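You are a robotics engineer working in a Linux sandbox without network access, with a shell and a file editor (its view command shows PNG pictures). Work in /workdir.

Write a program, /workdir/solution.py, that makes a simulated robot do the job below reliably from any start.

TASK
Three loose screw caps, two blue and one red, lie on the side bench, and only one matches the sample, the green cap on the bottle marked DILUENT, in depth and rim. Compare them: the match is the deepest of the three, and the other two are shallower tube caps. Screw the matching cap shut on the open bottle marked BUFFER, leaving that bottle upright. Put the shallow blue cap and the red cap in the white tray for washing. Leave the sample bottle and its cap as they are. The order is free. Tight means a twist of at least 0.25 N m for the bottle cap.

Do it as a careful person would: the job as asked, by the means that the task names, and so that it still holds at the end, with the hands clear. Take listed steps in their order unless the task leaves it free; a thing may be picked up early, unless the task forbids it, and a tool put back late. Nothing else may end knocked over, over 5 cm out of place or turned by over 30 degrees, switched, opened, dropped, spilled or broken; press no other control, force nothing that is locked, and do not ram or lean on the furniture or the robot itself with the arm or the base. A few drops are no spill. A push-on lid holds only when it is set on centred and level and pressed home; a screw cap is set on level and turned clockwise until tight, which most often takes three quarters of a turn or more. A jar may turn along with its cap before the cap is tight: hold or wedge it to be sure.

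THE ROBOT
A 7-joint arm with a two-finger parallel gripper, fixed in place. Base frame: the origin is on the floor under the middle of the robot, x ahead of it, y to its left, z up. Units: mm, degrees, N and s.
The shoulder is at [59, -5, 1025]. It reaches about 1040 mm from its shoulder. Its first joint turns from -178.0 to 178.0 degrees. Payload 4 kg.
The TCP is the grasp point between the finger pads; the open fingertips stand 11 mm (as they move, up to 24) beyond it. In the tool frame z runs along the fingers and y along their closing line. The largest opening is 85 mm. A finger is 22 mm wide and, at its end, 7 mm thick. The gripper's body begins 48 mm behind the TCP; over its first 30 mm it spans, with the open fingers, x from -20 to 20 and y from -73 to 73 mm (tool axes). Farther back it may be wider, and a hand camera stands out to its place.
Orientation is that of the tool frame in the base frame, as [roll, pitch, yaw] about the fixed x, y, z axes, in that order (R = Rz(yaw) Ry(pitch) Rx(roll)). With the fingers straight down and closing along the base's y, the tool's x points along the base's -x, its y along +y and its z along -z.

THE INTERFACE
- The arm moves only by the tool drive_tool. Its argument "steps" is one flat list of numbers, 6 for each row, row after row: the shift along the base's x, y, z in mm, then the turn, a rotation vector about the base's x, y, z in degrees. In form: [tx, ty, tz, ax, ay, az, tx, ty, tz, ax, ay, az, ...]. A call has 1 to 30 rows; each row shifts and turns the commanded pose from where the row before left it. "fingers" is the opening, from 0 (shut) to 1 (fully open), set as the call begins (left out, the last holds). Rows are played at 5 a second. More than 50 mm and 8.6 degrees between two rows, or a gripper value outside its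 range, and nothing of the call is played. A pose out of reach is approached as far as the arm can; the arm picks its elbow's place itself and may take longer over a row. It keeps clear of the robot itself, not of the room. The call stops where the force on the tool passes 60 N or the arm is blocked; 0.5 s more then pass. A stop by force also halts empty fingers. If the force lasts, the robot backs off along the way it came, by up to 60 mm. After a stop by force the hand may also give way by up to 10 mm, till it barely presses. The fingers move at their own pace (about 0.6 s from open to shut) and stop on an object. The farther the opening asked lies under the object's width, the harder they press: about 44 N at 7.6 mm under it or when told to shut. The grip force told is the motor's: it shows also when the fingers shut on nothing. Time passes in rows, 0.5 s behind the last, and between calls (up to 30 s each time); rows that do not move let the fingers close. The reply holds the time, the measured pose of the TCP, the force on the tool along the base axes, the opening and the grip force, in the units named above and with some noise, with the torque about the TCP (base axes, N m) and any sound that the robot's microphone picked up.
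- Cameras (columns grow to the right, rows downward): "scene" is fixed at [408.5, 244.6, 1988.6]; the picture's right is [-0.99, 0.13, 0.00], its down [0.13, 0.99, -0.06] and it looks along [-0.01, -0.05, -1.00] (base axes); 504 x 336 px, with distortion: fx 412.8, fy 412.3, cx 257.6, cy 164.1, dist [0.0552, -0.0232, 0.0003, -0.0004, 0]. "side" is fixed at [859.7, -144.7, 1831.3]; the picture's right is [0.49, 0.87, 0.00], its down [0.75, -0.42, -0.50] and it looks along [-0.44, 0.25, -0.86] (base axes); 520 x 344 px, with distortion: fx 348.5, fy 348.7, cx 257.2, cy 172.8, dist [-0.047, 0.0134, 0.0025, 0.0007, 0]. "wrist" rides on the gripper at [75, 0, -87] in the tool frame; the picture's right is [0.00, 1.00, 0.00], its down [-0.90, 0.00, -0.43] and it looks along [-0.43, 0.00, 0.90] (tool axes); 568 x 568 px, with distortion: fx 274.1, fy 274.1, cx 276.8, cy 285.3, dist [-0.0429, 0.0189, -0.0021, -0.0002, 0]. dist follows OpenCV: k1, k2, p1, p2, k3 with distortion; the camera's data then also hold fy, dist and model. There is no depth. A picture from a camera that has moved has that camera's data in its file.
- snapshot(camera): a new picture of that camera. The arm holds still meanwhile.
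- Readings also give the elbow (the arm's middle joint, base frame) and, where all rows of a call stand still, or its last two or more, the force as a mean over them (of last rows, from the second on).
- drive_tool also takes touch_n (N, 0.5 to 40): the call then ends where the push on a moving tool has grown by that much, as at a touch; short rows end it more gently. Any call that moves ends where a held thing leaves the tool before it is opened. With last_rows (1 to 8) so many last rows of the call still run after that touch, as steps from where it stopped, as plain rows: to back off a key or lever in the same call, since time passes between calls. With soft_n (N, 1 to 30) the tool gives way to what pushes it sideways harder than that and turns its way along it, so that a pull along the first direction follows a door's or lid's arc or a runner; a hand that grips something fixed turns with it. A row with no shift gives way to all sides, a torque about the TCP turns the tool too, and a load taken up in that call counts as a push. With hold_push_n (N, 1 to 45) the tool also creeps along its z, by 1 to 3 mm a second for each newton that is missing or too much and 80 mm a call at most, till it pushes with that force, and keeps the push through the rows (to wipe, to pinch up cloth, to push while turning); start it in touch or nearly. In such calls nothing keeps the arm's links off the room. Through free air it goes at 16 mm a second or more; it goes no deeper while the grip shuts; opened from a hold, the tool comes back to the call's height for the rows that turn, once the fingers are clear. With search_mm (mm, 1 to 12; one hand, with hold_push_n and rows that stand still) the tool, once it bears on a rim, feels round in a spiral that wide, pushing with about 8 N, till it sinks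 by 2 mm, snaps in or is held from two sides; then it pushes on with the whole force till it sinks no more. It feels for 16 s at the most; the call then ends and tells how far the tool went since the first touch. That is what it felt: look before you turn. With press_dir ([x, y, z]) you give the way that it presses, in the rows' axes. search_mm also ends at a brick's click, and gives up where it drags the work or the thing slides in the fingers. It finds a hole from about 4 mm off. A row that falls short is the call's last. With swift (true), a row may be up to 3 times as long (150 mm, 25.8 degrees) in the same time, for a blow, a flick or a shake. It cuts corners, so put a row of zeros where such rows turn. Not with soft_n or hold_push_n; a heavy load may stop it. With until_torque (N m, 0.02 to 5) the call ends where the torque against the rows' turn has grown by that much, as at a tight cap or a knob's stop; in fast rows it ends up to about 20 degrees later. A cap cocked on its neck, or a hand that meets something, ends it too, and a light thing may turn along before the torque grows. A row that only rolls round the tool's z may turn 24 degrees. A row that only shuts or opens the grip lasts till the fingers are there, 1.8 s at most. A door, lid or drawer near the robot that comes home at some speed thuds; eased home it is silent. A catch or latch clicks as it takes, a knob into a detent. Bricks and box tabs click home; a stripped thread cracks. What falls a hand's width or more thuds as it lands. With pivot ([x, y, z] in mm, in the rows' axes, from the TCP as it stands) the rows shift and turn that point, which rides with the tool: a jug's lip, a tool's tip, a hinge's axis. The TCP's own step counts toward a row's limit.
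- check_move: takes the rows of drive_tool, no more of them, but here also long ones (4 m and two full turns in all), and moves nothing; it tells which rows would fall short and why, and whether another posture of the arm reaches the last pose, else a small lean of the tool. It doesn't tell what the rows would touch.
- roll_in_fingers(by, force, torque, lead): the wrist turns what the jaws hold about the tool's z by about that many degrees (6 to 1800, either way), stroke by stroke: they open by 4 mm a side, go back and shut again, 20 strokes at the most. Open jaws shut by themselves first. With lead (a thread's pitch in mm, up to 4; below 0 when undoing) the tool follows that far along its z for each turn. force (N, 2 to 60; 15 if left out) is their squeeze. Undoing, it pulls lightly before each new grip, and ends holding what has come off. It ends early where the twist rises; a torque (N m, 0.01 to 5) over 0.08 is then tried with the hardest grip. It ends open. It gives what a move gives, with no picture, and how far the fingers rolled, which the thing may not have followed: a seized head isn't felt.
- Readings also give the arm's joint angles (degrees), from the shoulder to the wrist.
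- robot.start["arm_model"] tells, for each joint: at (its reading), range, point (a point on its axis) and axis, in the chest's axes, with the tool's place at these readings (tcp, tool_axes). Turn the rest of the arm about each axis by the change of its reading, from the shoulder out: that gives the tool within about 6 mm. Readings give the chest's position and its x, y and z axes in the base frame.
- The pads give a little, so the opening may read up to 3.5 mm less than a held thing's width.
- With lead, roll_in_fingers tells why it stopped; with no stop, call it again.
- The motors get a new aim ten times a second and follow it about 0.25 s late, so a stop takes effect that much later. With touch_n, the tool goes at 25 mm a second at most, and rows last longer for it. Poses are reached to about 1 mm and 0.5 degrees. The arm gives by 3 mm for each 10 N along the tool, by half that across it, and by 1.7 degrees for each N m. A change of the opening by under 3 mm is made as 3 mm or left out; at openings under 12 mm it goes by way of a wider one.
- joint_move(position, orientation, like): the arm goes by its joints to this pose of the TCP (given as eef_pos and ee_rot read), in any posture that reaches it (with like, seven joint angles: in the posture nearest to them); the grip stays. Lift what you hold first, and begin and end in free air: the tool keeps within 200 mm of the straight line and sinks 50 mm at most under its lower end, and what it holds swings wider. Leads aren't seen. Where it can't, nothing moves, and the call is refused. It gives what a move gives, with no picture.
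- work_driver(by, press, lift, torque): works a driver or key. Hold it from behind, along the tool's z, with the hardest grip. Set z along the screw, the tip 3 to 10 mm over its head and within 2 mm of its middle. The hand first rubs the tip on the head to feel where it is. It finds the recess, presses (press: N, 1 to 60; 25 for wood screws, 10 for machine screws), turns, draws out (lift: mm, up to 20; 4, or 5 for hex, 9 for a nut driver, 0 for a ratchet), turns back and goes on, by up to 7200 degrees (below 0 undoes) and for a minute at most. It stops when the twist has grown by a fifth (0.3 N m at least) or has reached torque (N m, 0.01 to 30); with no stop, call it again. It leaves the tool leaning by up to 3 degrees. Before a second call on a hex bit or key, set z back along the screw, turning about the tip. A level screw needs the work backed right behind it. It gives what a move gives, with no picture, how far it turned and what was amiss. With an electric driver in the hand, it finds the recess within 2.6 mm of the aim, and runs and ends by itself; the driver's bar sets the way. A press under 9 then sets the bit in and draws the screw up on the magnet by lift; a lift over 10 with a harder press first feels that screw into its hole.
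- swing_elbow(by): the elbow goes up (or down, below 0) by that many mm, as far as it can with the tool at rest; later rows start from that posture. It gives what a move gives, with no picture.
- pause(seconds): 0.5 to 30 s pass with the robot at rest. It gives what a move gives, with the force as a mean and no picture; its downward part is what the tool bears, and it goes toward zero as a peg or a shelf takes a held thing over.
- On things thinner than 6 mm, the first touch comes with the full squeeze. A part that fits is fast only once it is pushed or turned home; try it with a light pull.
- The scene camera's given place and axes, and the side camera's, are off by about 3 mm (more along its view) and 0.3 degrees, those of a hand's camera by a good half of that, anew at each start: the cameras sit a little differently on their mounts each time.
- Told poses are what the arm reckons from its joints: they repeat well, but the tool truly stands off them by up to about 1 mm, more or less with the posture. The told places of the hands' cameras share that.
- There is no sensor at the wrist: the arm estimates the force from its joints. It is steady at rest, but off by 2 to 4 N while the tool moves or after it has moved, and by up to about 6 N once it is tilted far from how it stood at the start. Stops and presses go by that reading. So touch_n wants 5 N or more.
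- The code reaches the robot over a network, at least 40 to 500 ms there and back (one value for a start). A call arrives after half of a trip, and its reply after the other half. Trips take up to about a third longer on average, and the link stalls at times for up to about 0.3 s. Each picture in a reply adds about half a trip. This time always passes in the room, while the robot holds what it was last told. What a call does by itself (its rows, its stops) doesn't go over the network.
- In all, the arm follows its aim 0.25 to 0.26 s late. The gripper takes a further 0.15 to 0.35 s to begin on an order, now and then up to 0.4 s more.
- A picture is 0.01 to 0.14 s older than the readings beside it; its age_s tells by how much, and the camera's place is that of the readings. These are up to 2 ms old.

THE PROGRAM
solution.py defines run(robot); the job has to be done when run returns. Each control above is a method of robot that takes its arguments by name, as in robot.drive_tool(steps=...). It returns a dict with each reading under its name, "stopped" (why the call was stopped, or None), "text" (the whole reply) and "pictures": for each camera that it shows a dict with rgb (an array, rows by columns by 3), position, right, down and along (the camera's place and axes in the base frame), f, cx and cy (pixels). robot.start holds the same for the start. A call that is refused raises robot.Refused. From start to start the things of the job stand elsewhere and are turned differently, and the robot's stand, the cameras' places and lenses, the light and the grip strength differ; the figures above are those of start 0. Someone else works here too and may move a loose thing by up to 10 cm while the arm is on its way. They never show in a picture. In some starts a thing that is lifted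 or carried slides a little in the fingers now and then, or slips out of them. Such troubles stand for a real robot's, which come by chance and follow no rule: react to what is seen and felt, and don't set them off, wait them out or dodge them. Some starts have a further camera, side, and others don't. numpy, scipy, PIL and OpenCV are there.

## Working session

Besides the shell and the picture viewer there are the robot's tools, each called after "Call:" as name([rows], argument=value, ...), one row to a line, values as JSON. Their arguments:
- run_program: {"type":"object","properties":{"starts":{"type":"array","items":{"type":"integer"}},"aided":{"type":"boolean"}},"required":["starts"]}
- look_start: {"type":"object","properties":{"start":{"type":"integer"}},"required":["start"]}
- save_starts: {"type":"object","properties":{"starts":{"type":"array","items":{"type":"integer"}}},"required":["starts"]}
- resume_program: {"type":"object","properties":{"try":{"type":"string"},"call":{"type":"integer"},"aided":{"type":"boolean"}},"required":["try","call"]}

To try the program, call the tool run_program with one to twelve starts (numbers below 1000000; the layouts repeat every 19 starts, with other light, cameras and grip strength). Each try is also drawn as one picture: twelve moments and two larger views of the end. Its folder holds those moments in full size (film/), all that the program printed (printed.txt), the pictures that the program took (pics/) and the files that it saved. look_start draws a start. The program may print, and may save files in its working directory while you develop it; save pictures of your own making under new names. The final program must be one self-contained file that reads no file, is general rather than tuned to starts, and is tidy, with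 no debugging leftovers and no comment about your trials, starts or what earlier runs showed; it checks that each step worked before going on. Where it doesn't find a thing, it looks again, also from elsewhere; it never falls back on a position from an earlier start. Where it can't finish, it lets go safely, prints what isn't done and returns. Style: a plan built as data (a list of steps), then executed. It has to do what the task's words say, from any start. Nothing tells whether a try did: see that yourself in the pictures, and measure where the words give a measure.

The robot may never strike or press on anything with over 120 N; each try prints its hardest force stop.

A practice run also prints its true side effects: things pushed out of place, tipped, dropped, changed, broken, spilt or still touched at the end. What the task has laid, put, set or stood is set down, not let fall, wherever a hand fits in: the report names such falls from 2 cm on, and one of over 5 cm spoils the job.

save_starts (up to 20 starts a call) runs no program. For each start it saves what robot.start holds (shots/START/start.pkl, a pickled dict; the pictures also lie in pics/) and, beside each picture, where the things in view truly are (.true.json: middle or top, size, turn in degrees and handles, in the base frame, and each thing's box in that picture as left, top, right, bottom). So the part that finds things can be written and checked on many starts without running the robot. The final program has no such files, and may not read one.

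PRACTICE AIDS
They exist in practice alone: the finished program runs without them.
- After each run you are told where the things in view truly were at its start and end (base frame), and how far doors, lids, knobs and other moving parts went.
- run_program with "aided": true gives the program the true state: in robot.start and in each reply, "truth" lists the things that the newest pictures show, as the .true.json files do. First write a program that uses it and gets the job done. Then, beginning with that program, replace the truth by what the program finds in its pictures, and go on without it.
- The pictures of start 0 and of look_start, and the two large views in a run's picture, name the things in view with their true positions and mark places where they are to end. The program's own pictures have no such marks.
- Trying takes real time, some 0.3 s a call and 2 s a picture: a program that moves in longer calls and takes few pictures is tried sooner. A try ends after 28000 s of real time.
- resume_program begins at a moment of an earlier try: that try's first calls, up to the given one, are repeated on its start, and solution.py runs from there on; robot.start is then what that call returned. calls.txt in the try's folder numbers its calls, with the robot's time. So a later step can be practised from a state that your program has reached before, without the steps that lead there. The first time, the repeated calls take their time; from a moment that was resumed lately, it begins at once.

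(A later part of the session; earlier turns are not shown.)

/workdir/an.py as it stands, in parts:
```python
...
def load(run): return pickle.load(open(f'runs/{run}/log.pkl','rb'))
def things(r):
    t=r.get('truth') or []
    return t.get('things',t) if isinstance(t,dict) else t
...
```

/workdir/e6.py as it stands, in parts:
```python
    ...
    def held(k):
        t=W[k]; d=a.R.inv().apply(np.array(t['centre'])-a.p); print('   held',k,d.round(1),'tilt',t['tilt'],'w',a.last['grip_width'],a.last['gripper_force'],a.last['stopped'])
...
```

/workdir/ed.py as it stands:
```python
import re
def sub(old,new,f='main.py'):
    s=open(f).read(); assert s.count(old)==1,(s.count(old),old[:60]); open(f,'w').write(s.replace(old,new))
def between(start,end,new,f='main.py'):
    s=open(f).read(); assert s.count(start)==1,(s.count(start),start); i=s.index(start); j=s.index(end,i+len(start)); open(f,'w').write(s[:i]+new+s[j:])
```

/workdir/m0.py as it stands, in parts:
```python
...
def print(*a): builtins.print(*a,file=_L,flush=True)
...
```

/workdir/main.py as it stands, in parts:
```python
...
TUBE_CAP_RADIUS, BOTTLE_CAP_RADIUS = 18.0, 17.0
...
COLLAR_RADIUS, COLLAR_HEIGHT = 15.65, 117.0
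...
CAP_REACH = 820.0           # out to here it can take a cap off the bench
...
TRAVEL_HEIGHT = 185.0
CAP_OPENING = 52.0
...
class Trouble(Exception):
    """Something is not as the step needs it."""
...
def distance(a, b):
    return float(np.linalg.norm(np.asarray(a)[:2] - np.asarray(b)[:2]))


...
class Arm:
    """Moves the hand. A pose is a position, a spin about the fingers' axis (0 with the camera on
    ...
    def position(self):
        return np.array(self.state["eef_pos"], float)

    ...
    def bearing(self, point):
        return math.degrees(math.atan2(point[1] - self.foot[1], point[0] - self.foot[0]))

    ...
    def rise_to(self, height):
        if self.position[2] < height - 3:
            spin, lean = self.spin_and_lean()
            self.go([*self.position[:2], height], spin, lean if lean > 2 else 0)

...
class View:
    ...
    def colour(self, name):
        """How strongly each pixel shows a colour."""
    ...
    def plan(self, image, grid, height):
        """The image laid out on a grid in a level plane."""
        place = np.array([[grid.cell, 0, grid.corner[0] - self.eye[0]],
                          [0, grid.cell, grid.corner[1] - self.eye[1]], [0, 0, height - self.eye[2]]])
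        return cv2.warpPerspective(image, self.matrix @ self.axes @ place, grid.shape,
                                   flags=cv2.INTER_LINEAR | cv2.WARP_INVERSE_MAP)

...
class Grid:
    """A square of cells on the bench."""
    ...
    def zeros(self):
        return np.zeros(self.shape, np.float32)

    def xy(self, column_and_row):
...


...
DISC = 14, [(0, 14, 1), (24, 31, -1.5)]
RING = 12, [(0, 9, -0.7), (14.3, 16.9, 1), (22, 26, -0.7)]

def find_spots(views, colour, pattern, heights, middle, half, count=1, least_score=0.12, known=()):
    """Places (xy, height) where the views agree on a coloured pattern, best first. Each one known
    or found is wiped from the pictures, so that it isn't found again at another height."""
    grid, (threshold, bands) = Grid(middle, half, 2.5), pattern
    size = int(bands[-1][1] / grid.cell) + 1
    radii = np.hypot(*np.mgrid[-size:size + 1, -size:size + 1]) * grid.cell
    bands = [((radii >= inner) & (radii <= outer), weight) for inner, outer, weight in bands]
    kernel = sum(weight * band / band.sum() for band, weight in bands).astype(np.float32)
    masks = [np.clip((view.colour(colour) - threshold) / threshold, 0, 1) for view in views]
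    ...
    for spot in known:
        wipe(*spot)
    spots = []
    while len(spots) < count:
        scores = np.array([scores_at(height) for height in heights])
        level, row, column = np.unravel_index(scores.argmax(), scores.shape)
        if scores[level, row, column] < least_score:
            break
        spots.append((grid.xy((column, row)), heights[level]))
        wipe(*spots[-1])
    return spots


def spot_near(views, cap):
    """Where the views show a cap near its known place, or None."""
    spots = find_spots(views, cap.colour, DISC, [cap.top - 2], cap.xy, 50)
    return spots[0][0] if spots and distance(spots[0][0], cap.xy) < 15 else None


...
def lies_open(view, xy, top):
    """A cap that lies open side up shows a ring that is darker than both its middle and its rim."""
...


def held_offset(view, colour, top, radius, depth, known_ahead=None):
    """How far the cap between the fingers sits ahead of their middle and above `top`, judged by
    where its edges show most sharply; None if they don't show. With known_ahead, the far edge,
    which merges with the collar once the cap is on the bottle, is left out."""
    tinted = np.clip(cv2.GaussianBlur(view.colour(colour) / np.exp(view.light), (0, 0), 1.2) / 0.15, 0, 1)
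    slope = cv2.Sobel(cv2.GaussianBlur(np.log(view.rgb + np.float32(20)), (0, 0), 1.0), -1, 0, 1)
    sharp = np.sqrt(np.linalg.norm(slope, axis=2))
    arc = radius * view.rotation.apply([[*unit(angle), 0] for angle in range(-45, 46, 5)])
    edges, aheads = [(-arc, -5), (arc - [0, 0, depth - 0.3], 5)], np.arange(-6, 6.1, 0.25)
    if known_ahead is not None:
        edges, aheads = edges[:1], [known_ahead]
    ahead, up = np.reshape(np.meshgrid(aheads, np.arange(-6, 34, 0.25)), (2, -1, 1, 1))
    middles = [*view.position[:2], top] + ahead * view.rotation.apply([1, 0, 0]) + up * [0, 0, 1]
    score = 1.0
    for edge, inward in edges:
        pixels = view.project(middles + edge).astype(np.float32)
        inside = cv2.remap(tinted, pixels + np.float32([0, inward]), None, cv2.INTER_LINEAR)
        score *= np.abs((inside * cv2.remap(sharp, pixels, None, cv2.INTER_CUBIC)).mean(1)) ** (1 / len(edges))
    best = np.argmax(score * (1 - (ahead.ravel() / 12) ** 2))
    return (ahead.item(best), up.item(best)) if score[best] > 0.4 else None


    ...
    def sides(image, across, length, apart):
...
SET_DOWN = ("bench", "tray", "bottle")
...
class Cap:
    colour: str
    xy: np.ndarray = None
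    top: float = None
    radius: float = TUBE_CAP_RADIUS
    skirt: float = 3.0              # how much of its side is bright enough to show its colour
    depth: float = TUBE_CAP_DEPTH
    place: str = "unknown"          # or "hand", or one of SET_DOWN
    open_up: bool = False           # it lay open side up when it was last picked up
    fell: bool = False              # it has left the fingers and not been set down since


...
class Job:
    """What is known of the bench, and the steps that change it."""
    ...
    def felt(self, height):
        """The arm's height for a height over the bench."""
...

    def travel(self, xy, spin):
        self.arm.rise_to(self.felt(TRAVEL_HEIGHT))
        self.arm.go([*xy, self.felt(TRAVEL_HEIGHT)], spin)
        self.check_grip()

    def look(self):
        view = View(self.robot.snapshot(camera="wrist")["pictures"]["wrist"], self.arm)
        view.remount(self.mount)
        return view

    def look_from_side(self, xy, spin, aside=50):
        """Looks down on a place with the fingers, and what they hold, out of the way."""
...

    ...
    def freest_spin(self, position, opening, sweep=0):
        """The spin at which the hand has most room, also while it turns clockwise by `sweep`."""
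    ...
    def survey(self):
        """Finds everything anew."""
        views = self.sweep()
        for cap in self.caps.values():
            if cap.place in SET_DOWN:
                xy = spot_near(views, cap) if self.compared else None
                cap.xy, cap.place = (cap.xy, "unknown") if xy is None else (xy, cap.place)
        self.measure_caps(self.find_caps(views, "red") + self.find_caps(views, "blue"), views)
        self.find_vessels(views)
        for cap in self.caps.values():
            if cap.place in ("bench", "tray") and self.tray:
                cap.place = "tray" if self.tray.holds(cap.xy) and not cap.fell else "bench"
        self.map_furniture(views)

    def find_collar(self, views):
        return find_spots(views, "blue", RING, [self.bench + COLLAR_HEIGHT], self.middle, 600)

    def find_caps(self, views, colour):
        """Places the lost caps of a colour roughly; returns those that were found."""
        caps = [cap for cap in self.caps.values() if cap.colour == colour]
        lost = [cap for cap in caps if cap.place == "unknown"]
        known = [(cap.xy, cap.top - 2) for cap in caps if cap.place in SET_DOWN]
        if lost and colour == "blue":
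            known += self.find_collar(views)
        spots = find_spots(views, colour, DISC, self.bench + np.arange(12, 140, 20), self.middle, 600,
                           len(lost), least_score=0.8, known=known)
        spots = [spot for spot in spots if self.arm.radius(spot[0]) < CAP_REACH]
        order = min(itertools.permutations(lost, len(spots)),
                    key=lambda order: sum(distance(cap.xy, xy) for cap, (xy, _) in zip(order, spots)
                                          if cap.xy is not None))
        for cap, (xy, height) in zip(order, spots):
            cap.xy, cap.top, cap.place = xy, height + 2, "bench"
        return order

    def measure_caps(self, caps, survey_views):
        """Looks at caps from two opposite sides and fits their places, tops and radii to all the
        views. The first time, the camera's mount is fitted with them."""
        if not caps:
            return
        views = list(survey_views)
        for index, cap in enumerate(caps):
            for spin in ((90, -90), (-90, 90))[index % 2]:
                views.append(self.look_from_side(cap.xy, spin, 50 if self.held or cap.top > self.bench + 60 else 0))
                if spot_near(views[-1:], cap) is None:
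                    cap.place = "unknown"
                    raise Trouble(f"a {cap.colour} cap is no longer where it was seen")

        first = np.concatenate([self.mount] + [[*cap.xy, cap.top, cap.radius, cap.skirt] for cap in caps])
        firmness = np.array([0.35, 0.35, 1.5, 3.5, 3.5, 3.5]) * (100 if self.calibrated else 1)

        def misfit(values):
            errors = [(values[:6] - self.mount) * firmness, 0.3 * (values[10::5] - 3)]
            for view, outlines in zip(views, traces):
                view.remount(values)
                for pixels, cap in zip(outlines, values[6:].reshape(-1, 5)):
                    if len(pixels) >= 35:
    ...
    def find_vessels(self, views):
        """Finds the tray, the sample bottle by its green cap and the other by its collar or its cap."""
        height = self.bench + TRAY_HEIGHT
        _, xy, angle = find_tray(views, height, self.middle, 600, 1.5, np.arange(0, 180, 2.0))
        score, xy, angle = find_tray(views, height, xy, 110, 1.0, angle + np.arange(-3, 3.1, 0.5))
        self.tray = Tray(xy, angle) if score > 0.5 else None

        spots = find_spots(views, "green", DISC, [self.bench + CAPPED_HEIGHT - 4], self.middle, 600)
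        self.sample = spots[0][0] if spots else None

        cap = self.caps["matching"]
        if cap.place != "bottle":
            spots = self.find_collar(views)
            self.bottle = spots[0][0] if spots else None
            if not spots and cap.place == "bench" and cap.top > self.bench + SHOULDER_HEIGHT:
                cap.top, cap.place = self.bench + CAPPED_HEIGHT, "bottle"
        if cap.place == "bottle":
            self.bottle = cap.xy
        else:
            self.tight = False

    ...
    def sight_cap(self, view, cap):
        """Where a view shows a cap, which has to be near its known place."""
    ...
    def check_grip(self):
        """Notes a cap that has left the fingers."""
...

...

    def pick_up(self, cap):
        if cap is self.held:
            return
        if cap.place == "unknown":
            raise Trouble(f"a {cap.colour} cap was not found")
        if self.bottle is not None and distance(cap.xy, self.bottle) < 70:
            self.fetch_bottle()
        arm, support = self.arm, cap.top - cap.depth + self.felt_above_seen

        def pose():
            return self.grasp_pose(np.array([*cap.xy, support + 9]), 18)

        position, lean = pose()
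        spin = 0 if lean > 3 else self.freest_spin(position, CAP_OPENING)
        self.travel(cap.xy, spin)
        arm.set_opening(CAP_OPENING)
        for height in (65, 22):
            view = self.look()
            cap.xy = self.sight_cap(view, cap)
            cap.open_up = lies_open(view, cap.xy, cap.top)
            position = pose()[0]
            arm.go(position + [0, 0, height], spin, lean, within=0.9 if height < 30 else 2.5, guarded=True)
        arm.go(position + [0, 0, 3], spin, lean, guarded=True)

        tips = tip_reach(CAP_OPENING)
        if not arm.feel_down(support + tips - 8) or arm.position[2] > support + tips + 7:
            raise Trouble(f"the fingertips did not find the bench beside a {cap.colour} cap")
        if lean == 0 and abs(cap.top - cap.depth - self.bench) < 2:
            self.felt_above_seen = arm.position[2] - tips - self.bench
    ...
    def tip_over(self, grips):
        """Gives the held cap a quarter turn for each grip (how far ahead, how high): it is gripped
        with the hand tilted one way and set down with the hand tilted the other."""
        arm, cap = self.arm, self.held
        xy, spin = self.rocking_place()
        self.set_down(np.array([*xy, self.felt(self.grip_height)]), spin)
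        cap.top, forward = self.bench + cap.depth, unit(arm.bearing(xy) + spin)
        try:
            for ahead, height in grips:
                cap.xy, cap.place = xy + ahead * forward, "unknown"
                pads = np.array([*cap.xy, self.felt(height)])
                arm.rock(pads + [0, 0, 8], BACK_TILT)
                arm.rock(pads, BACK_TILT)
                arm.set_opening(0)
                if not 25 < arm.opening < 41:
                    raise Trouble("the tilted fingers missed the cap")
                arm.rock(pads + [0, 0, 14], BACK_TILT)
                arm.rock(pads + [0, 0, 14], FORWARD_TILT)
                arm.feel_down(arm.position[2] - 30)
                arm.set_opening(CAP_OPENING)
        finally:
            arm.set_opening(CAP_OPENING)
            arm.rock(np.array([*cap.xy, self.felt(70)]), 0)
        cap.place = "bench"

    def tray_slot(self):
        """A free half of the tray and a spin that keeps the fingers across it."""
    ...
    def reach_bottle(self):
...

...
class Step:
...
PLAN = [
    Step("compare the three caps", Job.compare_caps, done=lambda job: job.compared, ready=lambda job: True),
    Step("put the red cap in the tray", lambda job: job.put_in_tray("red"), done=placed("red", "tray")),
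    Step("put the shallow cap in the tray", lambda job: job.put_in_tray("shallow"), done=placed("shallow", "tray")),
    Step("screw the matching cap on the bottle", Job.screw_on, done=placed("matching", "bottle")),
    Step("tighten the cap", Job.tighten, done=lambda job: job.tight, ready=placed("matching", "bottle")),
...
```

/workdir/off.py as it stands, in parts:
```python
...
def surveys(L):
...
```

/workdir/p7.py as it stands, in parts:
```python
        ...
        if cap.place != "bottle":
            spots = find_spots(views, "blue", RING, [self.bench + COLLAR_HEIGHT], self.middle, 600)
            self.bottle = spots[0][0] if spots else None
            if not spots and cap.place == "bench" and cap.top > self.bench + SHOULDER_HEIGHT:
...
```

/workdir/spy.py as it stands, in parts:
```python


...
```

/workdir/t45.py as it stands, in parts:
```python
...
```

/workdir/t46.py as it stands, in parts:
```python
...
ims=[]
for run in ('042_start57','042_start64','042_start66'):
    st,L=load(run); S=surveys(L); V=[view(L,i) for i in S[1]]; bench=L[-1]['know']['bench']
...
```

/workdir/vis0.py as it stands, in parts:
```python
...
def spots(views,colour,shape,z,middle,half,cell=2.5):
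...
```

View /workdir/v/edge.png

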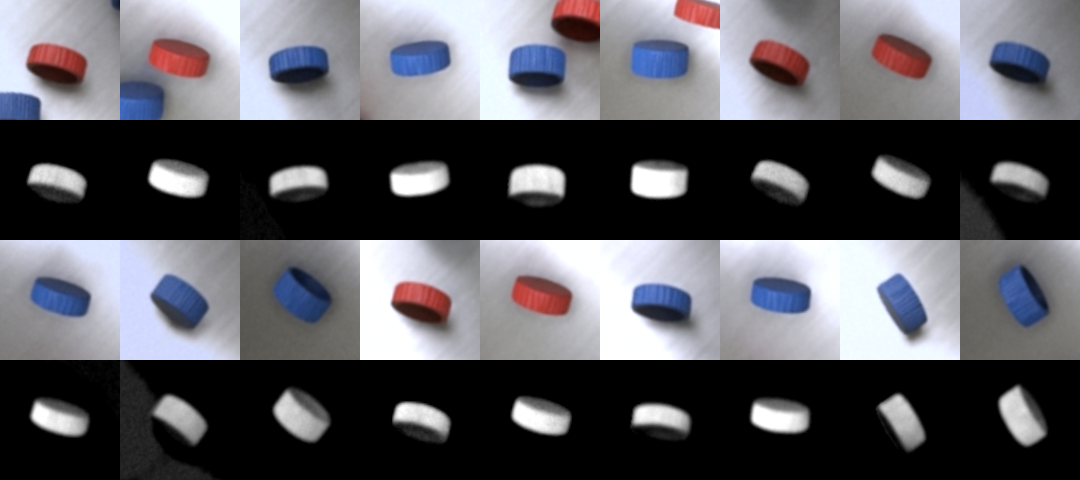

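```bash
cd /workdir && python3 - <<'E'
from ed import *
sub("find_spots(views, cap.colour, DISC, [cap.top - 2], cap.xy, 50)","find_spots(views, cap.colour, DISC, [cap.top - 2], cap.xy, 50, least_score=0.06)")
sub('''def held_offset(''','''def edge_pose(views, colour, xy, bench):
    """The place of a cap near xy and, if it stands on its edge, the direction of its axis."""
    grid = Grid(xy, 35, 0.5)
    shown = np.min([view.plan(view.colour(colour), grid, bench + TUBE_CAP_RADIUS) for view in views], axis=0) > DISC[0]
    for blob in cv2.findContours(shown.astype(np.uint8), cv2.RETR_EXTERNAL, cv2.CHAIN_APPROX_SIMPLE)[0]:
        middle, size, angle = cv2.minAreaRect(blob)
        if 9 < min(size) * grid.cell < 25 and 30 < max(size) * grid.cell < 42:
            return grid.xy(middle), angle + 90 * (size[1] < size[0])
    return xy, None


def held_offset(''')
sub('''    fell: bool = False ''','''    axis: float = None              # the direction of its axis while it stands on its edge
    fell: bool = False ''')
sub('''        self.measure_caps(self.find_caps(views, "red") + self.find_caps(views, "blue"), views)
''','''        found = self.find_caps(views, "red") + self.find_caps(views, "blue")
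        close_views = self.look_closer(found)
        self.measure_caps([cap for cap in found if cap.axis is None], views + close_views)
''')
sub('''        if lost and colour == "blue":
            known += self.find_collar(views)
''','')
sub('''    def find_collar(self, views):
        return find_spots(views, "blue", RING, [self.bench + COLLAR_HEIGHT], self.middle, 600)

''','')
sub('''            spots = self.find_collar(views)
''','''            spots = find_spots(views, "blue", RING, [self.bench + COLLAR_HEIGHT], self.middle, 600)
''')
sub('''        known = [(cap.xy, cap.top - 2) for cap in caps if cap.place in SET_DOWN]
''','''        if not lost:
            return ()
        known = [(cap.xy, cap.top - 2) for cap in caps if cap.place in SET_DOWN]
''')
sub("len(lost), least_score=0.8","len(lost) + 1, least_score=0.8")
sub("< CAP_REACH]\n","< CAP_REACH][:len(lost)]\n")
between('''    def measure_caps(self, caps, survey_views):''','''        first = np.concatenate([self.mount]''','''    def look_closer(self, caps):
        """Views of each cap from two opposite sides. They show whether a fallen one stands on its edge."""
        views = []
        for index, cap in enumerate(caps):
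            for spin in ((90, -90), (-90, 90))[index % 2]:
                views.append(self.look_from_side(cap.xy, spin, 50 if self.held or cap.top > self.bench + 60 else 0))
                if spot_near(views[-1:], cap) is None:
                    cap.place = "unknown"
                    raise Trouble(f"a {cap.colour} cap is no longer where it was seen")
            if self.compared:
                cap.xy, cap.axis = edge_pose(views[-2:], cap.colour, cap.xy, self.bench)
            if cap.axis is not None:
                cap.top = self.bench + cap.depth
        return views

    def measure_caps(self, caps, views):
        """Fits the caps' places, tops and radii to the views; the first time, also the camera's mount."""
        if not caps:
            return
''')
sub('''        spin = 0 if lean > 3 else self.freest_spin(position, CAP_OPENING)
''','''        if cap.axis is None:
            spin = 0 if lean > 3 else self.freest_spin(position, CAP_OPENING)
        else:
            spin = (cap.axis - arm.bearing(cap.xy) + 90) % 180 - 90
''')
sub('''            view = self.look()
            cap.xy = self.sight_cap(view, cap)
            cap.open_up = lies_open(view, cap.xy, cap.top)
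''','''            if cap.axis is None:
                view = self.look()
                cap.xy = self.sight_cap(view, cap)
                cap.open_up = lies_open(view, cap.xy, cap.top)
''')
sub('''        arm.rise_to(self.felt(TRAVEL_HEIGHT))
        self.check_grip()

    def sight_held(''','''        arm.rise_to(self.felt(TRAVEL_HEIGHT))
        self.check_grip()
        if cap.axis is not None:
            self.tip_over([(0, cap.radius)])
            self.pick_up(cap)

    def sight_held(''')
sub('''    def pick_up(self, cap):
''','''    def pick_up(self, cap):
        """Takes a cap by its sides. One that stands on its edge is laid flat first."""
''')
sub('''        cap.place = "bench"

    def tray_slot''','''        cap.place, cap.axis = "bench", None

    def tray_slot''')
E
cat > t47.py <<'E'
from off import *
import sys
src=open('main.py').read()
a=src.index('def find_spots'); b=src.index('def spot_near')
code=src[a:b].replace("spots.append((grid.xy((column, row)), heights[level]))","spots.append((grid.xy((column, row)), heights[level])); SC.append((round(float(scores[level,row,column]),2),spots[-1][0].round().tolist(),round(float(heights[level])),round(distance(spots[-1][0],FOOT))))")
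m.SC=[]; exec(code,m.__dict__)
for run in ('042_start57','042_start64','042_start66'):
    st,L=load(run); bench=L[-1]['know']['bench']
    I=[i for i,e in enumerate(L) if e['name']=='snapshot'][-6:]
    for i,j in zip(I[::2],I[1::2]):
        V=[view(L,i),view(L,j)]; v=V[0]; t=min((t for t in things(L[i]['reply']) if 'cap' in t['name']),key=lambda t:m.distance(t['centre'],v.position))
        col=max(('blue','red'),key=lambda c:v.plan(v.colour(c),m.Grid(t['centre'],5,1),bench+30).mean())
        print(t['centre'],t['yaw']%180,m.edge_pose(V,col,np.array(t['centre'][:2])+[4,-5],bench))
import glob
for run in sorted(glob.glob('runs/03[5-8]*')):
    run=run[5:]
    try: st,L=load(run)
    except Exception: continue
    class R: start=st
    m.FOOT=m.Arm(R).foot; V=[view(L,i,np.zeros(6)) for i in surveys(L)[0]]
    m.SC.clear(); m.find_spots(V,'blue',m.DISC,900+np.arange(12,140,20),middle(st),600,4,least_score=-1)
    I=[i for i,e in enumerate(L) if e['name']=='snapshot' and 'measure_caps' in e['stack']][:6]; ax=[]
    for k,(i,j) in enumerate(zip(I[::2],I[1::2])):
        W=[view(L,i),view(L,j)]; ax.append(m.edge_pose(W,'blue' if k else 'red',W[0].position[:2],900)[1])
    print(run,m.SC[2:],ax)
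E
python3 t47.py
```

```text
[568.0, 133.0, 918.0] 16.0 (array([566.19807434, 132.94038391]), 105.25512027740479)
[619.0, 85.0, 918.0] 174.0 (array([617.90172768,  85.07069397]), 85.2363510131836)
[540.0, 161.0, 917.0] 3.0 (array([538.5 , 162.25]), 90.0)
[546.0, 74.0, 918.0] 23.0 (array([546.20000267,  73.35000229]), 116.56505012512207)
[545.0, 4.0, 918.0] 16.0 (array([544.39999771,   3.04999924]), 108.43494987487793)
[447.0, 149.0, 917.0] 37.0 (array([447.98048782, 145.82561111]), 122.90524291992188)
[549.0, 6.0, 918.0] 15.0 (array([549.53773499,   4.86791992]), 105.94539546966553)
[560.0, -64.0, 918.0] 8.0 (array([560.29807854, -67.24037933]), 101.30993270874023)
[468.0, 83.0, 917.0] 57.0 (array([469.93188477,  81.61941528]), 144.32359313964844)
035_start18 [(1.26, [1006.0, 24.0], 952, 946), (0.28, [449.0, 741.0], 992, 837)] [None, None, None]
035_start37 [(0.92, [982.0, 29.0], 972, 922), (0.37, [447.0, 741.0], 992, 836)] [None, None, None]
035_start68 [(1.28, [1006.0, -50.0], 952, 947), (0.28, [463.0, 677.0], 992, 788)] [None, None, None]
035_start75 [(1.34, [1007.0, 23.0], 952, 947), (0.28, [427.0, 728.0], 1012, 815)] [None, None, None]
036_start57 [(1.1, [1008.0, -47.0], 952, 949), (0.28, [446.0, 688.0], 992, 789)] [None, None, None]
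036_start59 [(0.88, [953.0, -150.0], 972, 906), (0.37, [473.0, 623.0], 932, 747)] [None, None, None]
036_start60 [(0.23, [436.0, 671.0], 972, 769), (0.43, [479.0, 678.0], 952, 797)] [None, None, None]
036_start61 [(0.95, [1011.0, -51.0], 952, 953), (0.33, [466.0, 699.0], 972, 809)] [None, None, None]
036_start62 [(0.37, [1108.0, -50.0], 932, 1049), (0.28, [543.0, 662.0], 1032, 820)] [None, None, None]
036_start64 [(1.13, [935.0, -125.0], 952, 884), (0.52, [440.0, 665.0], 912, 766)] [None, None, None]
038_start58 [(1.19, [914.0, 27.0], 972, 854), (0.34, [386.0, 742.0], 992, 810)] [None, None, None]
038_start63 [(0.63, [1070.0, -21.0], 932, 1010), (0.28, [470.0, 714.0], 992, 823)] [None, None, None]
038_start66 [(1.28, [935.0, -192.0], 952, 896), (0.36, [440.0, 593.0], 912, 704)] [None, None, None]
038_start67 [(1.45, [827.0, -86.0], 952, 772), (0.27, [307.0, 659.0], 992, 704)] [None, None, None]
038_start69 [(1.77, [939.0, -49.0], 952, 881), (0.29, [392.0, 691.0], 992, 766)] [None, None, None]
038_start70 [(1.24, [974.0, -87.0], 952, 918), (0.25, [406.0, 648.0], 1012, 735)] [None, None, None]
038_start72 [(1.21, [979.0, -156.0], 952, 932), (0.26, [474.0, 634.0], 912, 757)] [None, None, None]
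038_start73 [(1.21, [1000.0, -50.0], 952, 941), (0.3, [465.0, 695.0], 972, 804)] [None, None, None]
```

```bash
cd /workdir && cat > inj_edge.py <<'E'

def _edge(name):
    def act(job):
        job.__dict__['e'+name]=True; cap=job.caps[name]
        if name=='matching': job.reach_bottle()
        job.pick_up(cap); job.tip_over([(0,cap.depth-1)]); cap.place='unknown'; raise Trouble('injected edge')
    return Step('edge '+name,act,done=lambda job:hasattr(job,'e'+name))
PLAN.insert(3,_edge('matching')); PLAN.insert(2,_edge('shallow'))
_to=Job.tip_over
def _to2(self,g): print('tip over',len(g),self.held.axis); _to(self,g)
Job.tip_over=_to2
E
cat main.py inj_edge.py spy.py > solution.py
```

```text
(no output)
```

Call:
run_program(starts=[57,60,64,67,70], aided=true)

```text
start 57: the program ran to its end; ended at 924 s after 504 calls; force stops 0; side effects: none; picture: runs/043_start57/film.png
truly, at the start (base frame, mm): buffer bottle middle [428.0, 267.0, 966.0], turned -29.0 degrees; tall tube cap middle [629.0, 78.0, 906.0], turned -135.0 degrees; reagent reservoir middle [298.0, 442.0, 921.0], turned -30.0 degrees; tall tube cap middle [629.0, 191.0, 906.0], turned -135.0 degrees; diluent bottle middle [729.0, -43.0, 966.0], turned -31.0 degrees; sponge middle [191.0, 545.0, 916.0]; tall tube middle [385.0, 591.0, 959.0], turned -135.0 degrees; tall tube middle [463.0, 513.0, 959.0], turned -135.0 degrees; tall tube stand middle [424.0, 552.0, 925.0], turned -135.0 degrees; bench cleaner bottle middle [269.0, 721.0, 1012.0], turned -65.0 degrees; bottle cap middle [516.0, 219.0, 908.0], turned -135.0 degrees
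truly, at the end (base frame, mm): buffer bottle middle [431.0, 267.0, 966.0], turned -114.0 degrees; tall tube cap middle [320.0, 428.0, 910.0], turned 160.0 degrees; reagent reservoir middle [298.0, 442.0, 921.0], turned -30.0 degrees; tall tube cap middle [275.0, 454.0, 910.0], turned 102.0 degrees; diluent bottle middle [729.0, -43.0, 966.0], turned -31.0 degrees; bottle cap middle [729.0, -43.0, 1028.0], turned -31.0 degrees
truly, parts that move: stirrer plate heat dial turns from 270 (shut) to 0 (open) degrees: 270 at the start, 270 to 270 on the way, 270 at the end; stirrer plate stir dial turns from 0 (shut) to 180 (open) degrees: 0 at the start, 0 to 0 on the way, 0 at the end; bench cleaner bottle trigger turns from 0 (shut) to 20 (open) degrees: -0 at the start, -0 to -0 on the way, -0 at the end; lab balance tare button slides from 0 (shut) to 2 (open) mm: -0 at the start, -0 to -0 on the way, -0 at the end
tip over 1 None
Trying to edge shallow: what was held has left the fingers.
tip over 1 None
Trying to edge matching: injected edge.
tip over 1 93.1798300743103
tip over 2 None
Trying to screw the matching cap on the bottle: a tilt was stopped in row 5: the held thing left the tool; the commanded pose is now the measured one.
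tip over 2 None
The cap took a twist of about 0.29 N m.
Done.

start 60: the program ran to its end; ended at 864 s after 499 calls; force stops 0; side effects: none; picture: runs/043_start60/film.png
truly, at the start (base frame, mm): buffer bottle middle [331.0, 236.0, 966.0], turned 114.0 degrees; tall tube cap middle [594.0, 43.0, 906.0], turned -135.0 degrees; reagent reservoir middle [298.0, 445.0, 921.0], turned -41.0 degrees; tall tube cap middle [594.0, 156.0, 906.0], turned -135.0 degrees; diluent bottle middle [533.0, 108.0, 966.0], turned -5.0 degrees; tall tube middle [428.0, 477.0, 959.0], turned -135.0 degrees; bottle cap middle [533.0, 108.0, 1028.0], turned -5.0 degrees; stirrer plate heat dial middle [550.0, 289.0, 950.0], turned to 270.0 degrees (shut 270.0, open 0.0); tall tube middle [350.0, 555.0, 959.0], turned -135.0 degrees; bottle cap middle [481.0, 184.0, 908.0], turned -135.0 degrees; tall tube stand middle [389.0, 516.0, 925.0], turned -135.0 degrees; stirrer plate stir dial middle [614.0, 225.0, 950.0], turned to 0.0 degrees (shut 0.0, open 180.0); sponge middle [155.0, 509.0, 916.0]; conical flask middle [537.0, 580.0, 972.0], turned -45.0 degrees; stirrer plate middle [682.0, 357.0, 950.0], turned -45.0 degrees; bench cleaner bottle middle [233.0, 686.0, 1012.0], turned -65.0 degrees
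truly, at the end (base frame, mm): buffer bottle middle [333.0, 236.0, 966.0], turned 28.0 degrees; tall tube cap middle [316.0, 429.0, 910.0], turned 95.0 degrees; reagent reservoir middle [298.0, 445.0, 921.0], turned -41.0 degrees; tall tube cap middle [280.0, 461.0, 910.0], turned -72.0 degrees; diluent bottle middle [533.0, 108.0, 966.0], turned -5.0 degrees; bottle cap middle [533.0, 108.0, 1028.0], turned -5.0 degrees; stirrer plate stir dial middle [614.0, 225.0, 950.0], turned to 0.0 degrees (shut 0.0, open 180.0); bottle cap middle [333.0, 236.0, 1029.0], turned 65.0 degrees; stirrer plate heat dial middle [550.0, 289.0, 950.0], turned to 270.0 degrees (shut 270.0, open 0.0)
truly, parts that move: stirrer plate heat dial turns from 270 (shut) to 0 (open) degrees: 270 at the start, 270 to 270 on the way, 270 at the end; stirrer plate stir dial turns from 0 (shut) to 180 (open) degrees: 0 at the start, 0 to 0 on the way, 0 at the end; bench cleaner bottle trigger turns from 0 (shut) to 20 (open) degrees: -0 at the start, -0 to -0 on the way, -0 at the end; lab balance tare button slides from 0 (shut) to 2 (open) mm: -0 at the start, -0 to -0 on the way, -0 at the end
tip over 1 None
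Trying to edge shallow: there is no room to turn the cap over.
tip over 1 None
Trying to edge matching: injected edge.
tip over 1 90.0
Trying to screw the matching cap on the bottle: the cap did not go over the neck.
The cap took a twist of about 0.36 N m.
Done.

start 64: the program ran to its end; ended at 1140 s after 487 calls; force stops 0; side effects: none; picture: runs/043_start64/film.png
truly, at the start (base frame, mm): buffer bottle middle [517.0, 431.0, 966.0], turned 125.0 degrees; tall tube cap middle [559.0, 7.0, 906.0], turned -135.0 degrees; reagent reservoir middle [204.0, 277.0, 921.0], turned -60.0 degrees; tall tube cap middle [559.0, 120.0, 906.0], turned -135.0 degrees; diluent bottle middle [862.0, 186.0, 966.0], turned -153.0 degrees; bottle cap middle [445.0, 149.0, 908.0], turned -135.0 degrees; stirrer plate stir dial middle [579.0, 190.0, 950.0], turned to 0.0 degrees (shut 0.0, open 180.0); stirrer plate heat dial middle [515.0, 254.0, 950.0], turned to 270.0 degrees (shut 270.0, open 0.0); stirrer plate middle [647.0, 322.0, 950.0], turned -45.0 degrees; tall tube middle [392.0, 442.0, 959.0], turned -135.0 degrees
truly, at the end (base frame, mm): buffer bottle middle [514.0, 429.0, 966.0], turned 38.0 degrees; tall tube cap middle [216.0, 256.0, 910.0], turned -138.0 degrees; reagent reservoir middle [204.0, 277.0, 921.0], turned -60.0 degrees; tall tube cap middle [192.0, 297.0, 910.0], turned -86.0 degrees; diluent bottle middle [862.0, 186.0, 966.0], turned -153.0 degrees; stirrer plate stir dial middle [579.0, 190.0, 950.0], turned to 0.0 degrees (shut 0.0, open 180.0); lab balance tare button middle [927.0, -119.0, 961.0], slid to -0.0 (shut 0.0, open 2.0)
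truly, parts that move: stirrer plate stir dial turns from 0 (shut) to 180 (open) degrees: 0 at the start, 0 to 0 on the way, 0 at the end; stirrer plate heat dial turns from 270 (shut) to 0 (open) degrees: 270 at the start, 270 to 270 on the way, 270 at the end; bench cleaner bottle trigger turns from 0 (shut) to 20 (open) degrees: -0 at the start, -0 to -0 on the way, -0 at the end; lab balance tare button slides from 0 (shut) to 2 (open) mm: -0 at the start, -0 to -0 on the way, -0 at the end
tip over 1 None
Trying to edge shallow: what was held has left the fingers.
Trying to set the cap down: a blue cap is not in the fingers.
Trying to put the shallow cap in the tray: a blue cap was not found.
tip over 1 172.64761352539062
tip over 1 None
Trying to edge matching: injected edge.
tip over 1 116.56505012512207
The cap took a twist of about 0.28 N m.
Done.

start 67: the program ran to its end; ended at 964 s after 424 calls; force stops 0; side effects: none; picture: runs/043_start67/film.png
truly, at the start (base frame, mm): buffer bottle middle [353.0, 400.0, 966.0], turned 82.0 degrees; tall tube cap middle [453.0, 43.0, 906.0], turned -135.0 degrees; reagent reservoir middle [145.0, 340.0, 921.0], turned 54.0 degrees; tall tube cap middle [453.0, 156.0, 906.0], turned -135.0 degrees; diluent bottle middle [639.0, 38.0, 966.0], turned -68.0 degrees; bottle cap middle [639.0, 38.0, 1028.0], turned -68.0 degrees; bottle cap middle [339.0, 184.0, 908.0], turned -135.0 degrees; stirrer plate stir dial middle [473.0, 225.0, 950.0], turned to 0.0 degrees (shut 0.0, open 180.0); stirrer plate heat dial middle [409.0, 289.0, 950.0], turned to 270.0 degrees (shut 270.0, open 0.0); stirrer plate middle [541.0, 357.0, 950.0], turned -45.0 degrees
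truly, at the end (base frame, mm): buffer bottle middle [354.0, 400.0, 966.0], turned -2.0 degrees; tall tube cap middle [132.0, 320.0, 910.0], turned -173.0 degrees; reagent reservoir middle [145.0, 340.0, 921.0], turned 54.0 degrees; tall tube cap middle [160.0, 360.0, 910.0], turned -125.0 degrees; diluent bottle middle [639.0, 38.0, 966.0], turned -68.0 degrees; bottle cap middle [639.0, 38.0, 1028.0], turned -68.0 degrees; lab balance tare button middle [821.0, -84.0, 961.0], slid to -0.0 (shut 0.0, open 2.0); rack record card middle [778.0, -283.0, 900.0], turned -43.0 degrees; lab balance side door middle [935.0, -29.0, 1092.0], slid to 0.0 (shut 0.0, open 108.0)
truly, parts that move: stirrer plate stir dial turns from 0 (shut) to 180 (open) degrees: 0 at the start, 0 to 0 on the way, 0 at the end; stirrer plate heat dial turns from 270 (shut) to 0 (open) degrees: 270 at the start, 270 to 270 on the way, 270 at the end; lab balance tare button slides from 0 (shut) to 2 (open) mm: -0 at the start, -0 to -0 on the way, -0 at the end; lab balance side door slides from 0 (shut) to 108 (open) mm: 0 at the start, 0 to 0 on the way, 0 at the end; bench cleaner bottle trigger turns from 0 (shut) to 20 (open) degrees: -0 at the start, -0 to -0 on the way, -0 at the end
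tip over 1 None
Trying to edge shallow: injected edge.
tip over 1 116.56505012512207
tip over 1 None
Trying to edge matching: injected edge.
tip over 1 119.74488258361816
The cap took a twist of about 0.34 N m.
Done.

start 70: the program ran to its end; ended at 905 s after 461 calls; force stops 0; side effects: none; picture: runs/043_start70/film.png
truly, at the start (base frame, mm): buffer bottle middle [476.0, 393.0, 966.0], turned -22.0 degrees; tall tube cap middle [594.0, 43.0, 906.0], turned -135.0 degrees; reagent reservoir middle [358.0, 323.0, 921.0], turned 133.0 degrees; tall tube cap middle [594.0, 156.0, 906.0], turned -135.0 degrees; diluent bottle middle [891.0, 200.0, 966.0], turned 73.0 degrees; bottle cap middle [481.0, 184.0, 908.0], turned -135.0 degrees; stirrer plate stir dial middle [614.0, 225.0, 950.0], turned to 0.0 degrees (shut 0.0, open 180.0)
truly, at the end (base frame, mm): buffer bottle middle [477.0, 392.0, 966.0], turned -107.0 degrees; tall tube cap middle [373.0, 308.0, 910.0], turned 4.0 degrees; reagent reservoir middle [359.0, 323.0, 921.0], turned 133.0 degrees; tall tube cap middle [343.0, 340.0, 910.0], turned 92.0 degrees; diluent bottle middle [891.0, 200.0, 966.0], turned 73.0 degrees
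truly, parts that move: stirrer plate stir dial turns from 0 (shut) to 180 (open) degrees: 0 at the start, 0 to 0 on the way, 0 at the end; stirrer plate heat dial turns from 270 (shut) to 0 (open) degrees: 270 at the start, 270 to 270 on the way, 270 at the end; bench cleaner bottle trigger turns from 0 (shut) to 20 (open) degrees: -0 at the start, -0 to -0 on the way, -0 at the end; lab balance tare button slides from 0 (shut) to 2 (open) mm: -0 at the start, -0 to -0 on the way, -0 at the end
tip over 1 None
Trying to edge shallow: injected edge.
tip over 1 112.61986541748047
tip over 1 None
Trying to edge matching: injected edge.
tip over 1 174.80557250976562
tip over 2 None
The cap took a twist of about 0.30 N m.
Done.
```

```bash
cd /workdir && cat > t48.py <<'E'
from an import *
import sys
for run in sys.argv[1:]:
    s,L=load(run); print(run)
    for i,e in enumerate(L):
        r=e['reply']
        w=lambda k:next((L[j]['reply']['grip_width'] for j in range(k,-1,-1) if 'grip_width' in L[j]['reply']),85)
        if 'grip_width' in r and ((r.get('stopped') and 'left' in r['stopped']) or (w(i-1)-w(i)>8 and e['args'].get('fingers') is None)):
            for j in range(i-3,i+4):
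                q=L[j]['reply']
                if 'eef_pos' not in q: continue
                T=[(t['name'][:4],t['centre'],t['tilt']) for t in things(q) if 'cap' in t['name'] and np.linalg.norm(np.array(t['centre'][:2])-q['eef_pos'][:2])<60]
                print(' ',j,'>'.join(L[j]['stack'][-4:-1]),q['eef_pos'],q['ee_rot'],'F',q['ft_force'],'w',q['grip_width'],q['gripper_force'],(q['stopped'] or '')[:38],T)
            print()
E
python3 t48.py 043_start57 043_start64 041_start59 041_start62 | cut -c1-250
```

```text
043_start57
  90 act>pick_up>go [628.6, 78.0, 925.3] [-179.6, 0.0, 7.8] F [0.6, 1.0, 1.5] w 52.0 0.1  [('tall', [629.0, 78.0, 906.0], 0)]
  91 act>pick_up>set_opening [628.2, 78.2, 925.7] [-179.8, -0.3, 7.8] F [1.6, 0.2, 0.4] w 36.4 31.0  [('tall', [630.0, 78.0, 906.0], 0)]
  92 pick_up>rise_to>go [627.8, 78.0, 1084.0] [-179.9, 0.0, 8.3] F [2.1, -0.1, -0.3] w 36.4 30.8  [('tall', [629.0, 78.0, 1065.0], 0)]
  93 set_down>travel>go [609.2, 96.5, 1085.7] [179.5, 0.3, 36.4] F [1.7, 0.5, 1.0] w 0.0 24.9 stopped in row 5: the held thing left  [('tall', [615.0, 99.0, 913.0], 8)]
  94 attempt>recover>set_opening [609.1, 96.7, 1085.8] [179.6, 0.3, 36.4] F [2.0, 0.8, 0.8] w 43.2 0.0  [('tall', [615.0, 101.0, 906.0], 0)]
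  95 sweep>rise_to>go [609.6, 95.5, 1235.1] [175.6, -8.8, 36.8] F [0.7, 0.0, 0.9] w 43.2 0.0  [('tall', [615.0, 101.0, 906.0], 0)]
  96 survey>sweep>go [434.8, -228.1, 1247.1] [-172.3, -0.1, -121.6] F [0.8, -1.1, 3.0] w 43.2 0.0  []

  284 _to2>tip_over>rock [560.9, 171.9, 926.5] [180.0, 34.6, 108.2] F [2.1, 1.4, 1.7] w 52.4 0.1  [('bott', [564.0, 165.0, 908.0], 180)]
  285 _to2>tip_over>set_opening [560.9, 172.2, 926.4] [180.0, 34.6, 108.2] F [2.0, 1.4, 1.7] w 34.4 31.0  [('bott', [564.0, 165.0, 908.0], 180)]
  286 _to2>tip_over>rock [561.2, 172.2, 941.2] [179.9, 35.3, 108.1] F [0.8, 1.4, 2.2] w 34.4 30.3  [('bott', [564.0, 165.0, 923.0], 179)]
  287 _to2>tip_over>rock [562.8, 167.8, 942.9] [179.8, 16.3, 108.3] F [1.7, 2.8, 2.3] w 0.0 25.0 stopped in row 5: the held thing left  [('bott', [563.0, 168.0, 908.0], 180)]
  288 _to2>tip_over>set_opening [562.8, 168.1, 942.8] [179.8, 16.3, 108.3] F [2.3, 2.1, 1.9] w 51.6 0.0  [('bott', [563.0, 168.0, 908.0], 180)]
  289 _to2>tip_over>rock [564.1, 163.7, 985.2] [179.6, 0.2, 108.5] F [2.6, 1.7, 1.9] w 51.6 0.1  [('bott', [563.0, 168.0, 908.0], 180)]
  290 sweep>rise_to>go [564.1, 163.4, 1084.3] [179.9, -0.2, 108.5] F [0.9, 2.0, 2.3] w 51.6 0.0  [('bott', [563.0, 168.0, 908.0], 180)]

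043_start64
  87 act>pick_up>go [557.9, 6.6, 926.3] [179.7, 0.0, 0.7] F [0.6, 0.5, -1.2] w 52.1 0.1  [('tall', [559.0, 7.0, 906.0], 0)]
  88 act>pick_up>set_opening [557.8, 6.7, 925.9] [179.8, 0.0, 0.7] F [0.7, 0.6, -1.2] w 36.1 25.0  [('tall', [559.0, 7.0, 906.0], 0)]
  89 pick_up>rise_to>go [557.1, 6.5, 1085.2] [-179.8, 0.0, 0.7] F [0.2, 1.0, -1.9] w 36.1 25.7  [('tall', [558.0, 7.0, 1066.0], 1)]
  90 set_down>travel>go [551.5, -0.2, 1085.1] [-179.8, 0.2, -74.9] F [0.3, 1.5, -0.2] w 25.2 0.0 stopped in row 11: the held thing left [('tall', [543.0, -4.0, 919.0], 95)]
  91 set_down>travel>go [558.4, 6.1, 1085.4] [179.9, -0.2, 1.0] F [-0.2, 0.0, -1.0] w 0.0 18.3  [('tall', [541.0, -6.0, 918.0], 90)]
  92 sweep>rise_to>go [559.1, 5.7, 1236.3] [-180.0, -5.0, 0.9] F [-0.1, -0.3, -0.8] w 0.0 18.5  [('tall', [541.0, -6.0, 918.0], 90)]
  93 survey>sweep>go [458.0, -187.0, 1245.2] [-171.8, 0.4, -115.3] F [-0.4, 0.0, -0.5] w 0.0 18.7  []

  88 act>pick_up>set_opening [557.8, 6.7, 925.9] [179.8, 0.0, 0.7] F [0.7, 0.6, -1.2] w 36.1 25.0  [('tall', [559.0, 7.0, 906.0], 0)]
  89 pick_up>rise_to>go [557.1, 6.5, 1085.2] [-179.8, 0.0, 0.7] F [0.2, 1.0, -1.9] w 36.1 25.7  [('tall', [558.0, 7.0, 1066.0], 1)]
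  90 set_down>travel>go [551.5, -0.2, 1085.1] [-179.8, 0.2, -74.9] F [0.3, 1.5, -0.2] w 25.2 0.0 stopped in row 11: the held thing left [('tall', [543.0, -4.0, 919.0], 95)]
  91 set_down>travel>go [558.4, 6.1, 1085.4] [179.9, -0.2, 1.0] F [-0.2, 0.0, -1.0] w 0.0 18.3  [('tall', [541.0, -6.0, 918.0], 90)]
  92 sweep>rise_to>go [559.1, 5.7, 1236.3] [-180.0, -5.0, 0.9] F [-0.1, -0.3, -0.8] w 0.0 18.5  [('tall', [541.0, -6.0, 918.0], 90)]
  93 survey>sweep>go [458.0, -187.0, 1245.2] [-171.8, 0.4, -115.3] F [-0.4, 0.0, -0.5] w 0.0 18.7  []

041_start59
  194 _to2>turn_over>rock [528.0, 41.0, 927.3] [179.9, 34.7, 94.2] F [-1.2, -0.5, -1.5] w 52.0 0.0  [('bott', [529.0, 34.0, 908.0], 180)]
  195 _to2>turn_over>set_opening [528.5, 41.3, 927.4] [179.9, 34.7, 94.2] F [-1.5, -0.5, -0.9] w 33.6 22.3  [('bott', [529.0, 34.0, 908.0], 180)]
  196 _to2>turn_over>rock [528.6, 41.5, 942.1] [179.6, 35.1, 93.6] F [-1.6, 0.6, -0.4] w 33.6 23.0  [('bott', [529.0, 34.0, 923.0], 180)]
  197 _to2>turn_over>rock [530.1, 22.5, 940.7] [179.0, -45.4, 95.0] F [1.1, 0.9, -0.9] w 0.0 13.6 stopped in row 18: the held thing left [('bott', [529.0, 48.0, 908.0], 180)]
  198 _to2>turn_over>set_opening [529.6, 22.6, 940.8] [179.0, -45.5, 95.0] F [1.4, 0.6, -2.5] w 52.4 0.0  [('bott', [528.0, 48.0, 908.0], 180)]
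  199 _to2>turn_over>rock [529.4, 33.2, 985.4] [179.1, 0.3, 94.3] F [0.2, 0.9, -1.0] w 52.4 0.0  [('bott', [528.0, 48.0, 908.0], 180)]
  200 sweep>rise_to>go [529.2, 33.6, 1084.9] [-179.8, -0.2, 94.4] F [0.3, 1.2, -1.3] w 52.4 0.0  [('bott', [528.0, 48.0, 908.0], 180)]

041_start62
  181 screw_on>pick_up>set_opening [465.4, 238.6, 925.9] [-179.9, -0.1, -9.5] F [-1.8, 0.7, 0.1] w 33.7 21.6  [('bott', [468.0, 238.0, 908.0], 180)]
  182 pick_up>rise_to>go [465.3, 239.3, 1085.4] [179.8, 0.0, -9.5] F [-0.6, 1.3, -0.4] w 33.7 22.2  [('bott', [467.0, 239.0, 1068.0], 179)]
  183 set_down>travel>go [657.6, 126.9, 1084.7] [-180.0, 0.3, 86.7] F [-2.5, 0.4, -0.3] w 33.7 22.0  [('bott', [658.0, 128.0, 1067.0], 179)]
  184 turn_over>set_down>go [658.2, 124.5, 958.2] [179.6, -0.1, 87.0] F [-1.0, -2.7, 7.4] w 11.2 13.0 stopped in row 4: the held thing left  [('bott', [658.0, 123.0, 918.0], 97)]
  185 attempt>recover>set_opening [658.5, 124.1, 958.7] [179.6, 0.2, 87.0] F [-1.0, 0.0, 0.7] w 42.8 0.1  [('bott', [678.0, 124.0, 917.0], 90)]
  186 sweep>rise_to>go [657.7, 126.0, 1080.3] [-179.9, -0.3, 87.0] F [-3.2, -0.5, -1.6] w 42.8 0.1  [('bott', [679.0, 124.0, 917.0], 90)]
  187 sweep>rise_to>go [659.4, 124.1, 1085.4] [-179.9, -0.3, 87.0] F [-1.7, 0.1, -1.0] w 42.8 0.0  [('bott', [679.0, 124.0, 917.0], 90)]
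```

```bash
cd /workdir && python3 t45.py 043_start60 | cut -c1-200; python3 an.py 043_start60
```

```text
0 survey>sweep>rise_to ('unknown', None, None, 18.0) [([481.0, 184.0, 908.0], 0)] [332.4, 309.4, 1235.0] 
42 look_closer>look_from_side>travel ('bench', [596.0, 41.0], 914, 18.0) [([481.0, 184.0, 908.0], 0)] [595.0, 154.7, 1085.3] 
56 put_in_tray>pick_up>travel ('bench', [481.0, 185.0], 918, np.float64(17.4)) [([481.0, 184.0, 908.0], 0)] [593.6, 155.8, 1086.7] 
139 put_in_tray>pick_up>travel ('bench', [483.0, 187.0], 918, np.float64(17.4)) [([481.0, 184.0, 908.0], 0)] [594.1, 39.8, 1085.0] 
166 attempt>act>pick_up>untwist ('bench', [481.0, 185.0], 918, np.float64(17.4)) [([481.0, 184.0, 908.0], 0)] [484.1, 186.5, 1084.7] 
169 attempt>act>pick_up ('bench', [481.0, 184.0], 918, np.float64(17.4)) [([481.0, 184.0, 908.0], 0)] [481.3, 185.0, 948.2] 
175 act>pick_up>rise_to ('hand', [481.0, 184.0], 918, np.float64(17.4)) [([480.0, 184.0, 1067.0], 1)] [481.1, 183.8, 1084.3] 
182 act>_to2>tip_over>rock ('unknown', [442.0, 238.0], 918, np.float64(17.4)) [([442.0, 239.0, 908.0], 0)] [441.7, 229.5, 934.9] 
234 look_closer>look_from_side>travel>untwist ('bench', [441.0, 233.0], 916, np.float64(17.4)) [] [571.4, -174.0, 1236.8] 
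239 sight_bottle>look_from_side>travel ('bench', [440.0, 233.0], 918, np.float64(17.4)) [([440.0, 234.0, 917.0], 90)] [299.2, 272.9, 1085.1] 
252 screw_on>pick_up>rise_to ('hand', [440.0, 233.0], 918, np.float64(17.4)) [([440.0, 233.0, 1080.0], 89)] [440.2, 232.0, 1085.8] 
258 pick_up>_to2>tip_over>rock ('unknown', [450.0, 263.0], 918, np.float64(17.4)) [([442.0, 265.0, 917.0], 90)] [451.0, 272.3, 937.4] 
268 pick_up>travel>rise_to ('bench', [450.0, 263.0], 918, np.float64(17.4)) [([448.0, 264.0, 908.0], 0)] [448.9, 262.3, 1085.1] 
272 screw_on>pick_up>pick_up ('bench', [448.0, 265.0], 918, np.float64(17.4)) [([448.0, 264.0, 908.0], 0)] [449.0, 264.5, 992.0] 
274 screw_on>pick_up>pick_up ('bench', [448.0, 264.0], 918, np.float64(17.4)) [([448.0, 264.0, 908.0], 0)] [447.7, 264.1, 948.9] 
280 pick_up>pick_up>rise_to ('hand', [448.0, 264.0], 918, np.float64(17.4)) [([447.0, 265.0, 1067.0], 0)] [447.7, 265.0, 1084.4] 
343 recover>put_back>rise_to ('bench', [448.0, 264.0], 918, np.float64(17.4)) [([448.0, 265.0, 908.0], 0)] [448.1, 264.7, 1084.9] 
392 attempt>screw_on>pick_up ('bench', [448.0, 266.0], 918, np.float64(17.4)) [([448.0, 265.0, 908.0], 0)] [447.8, 265.5, 991.4] 
394 attempt>screw_on>pick_up ('bench', [448.0, 265.0], 918, np.float64(17.4)) [([448.0, 265.0, 908.0], 0)] [447.6, 265.5, 948.8] 
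400 screw_on>pick_up>rise_to ('hand', [448.0, 265.0], 918, np.float64(17.4)) [([448.0, 265.0, 1067.0], 0)] [447.3, 264.8, 1084.8] 
408 attempt>screw_on>run_down ('bottle', [331.0, 237.0], 1039, np.float64(17.4)) [([329.0, 237.0, 1031.0], 0)] [330.9, 237.3, 1049.0] 
422 attempt>tighten>palm_stroke>set_opening ('bottle', [330.0, 236.0], 1039, np.float64(17.4)) [] [364.7, 198.3, 1084.1] 
457 survey>sweep>rise_to ('bottle', [332.0, 237.0], 1039, np.float64(17.4)) [] [364.0, 197.6, 1236.8] 
recover 0 55; put_in_tray 56 79; act 80 91; recover 92 138; put_in_tray 139 162; act 163 191; recover 192 238; screw_on 239 336; recover 337 384; screw_on 385 417; tighten 418 452; return_bottle 453 456; recover 457 498; 
```

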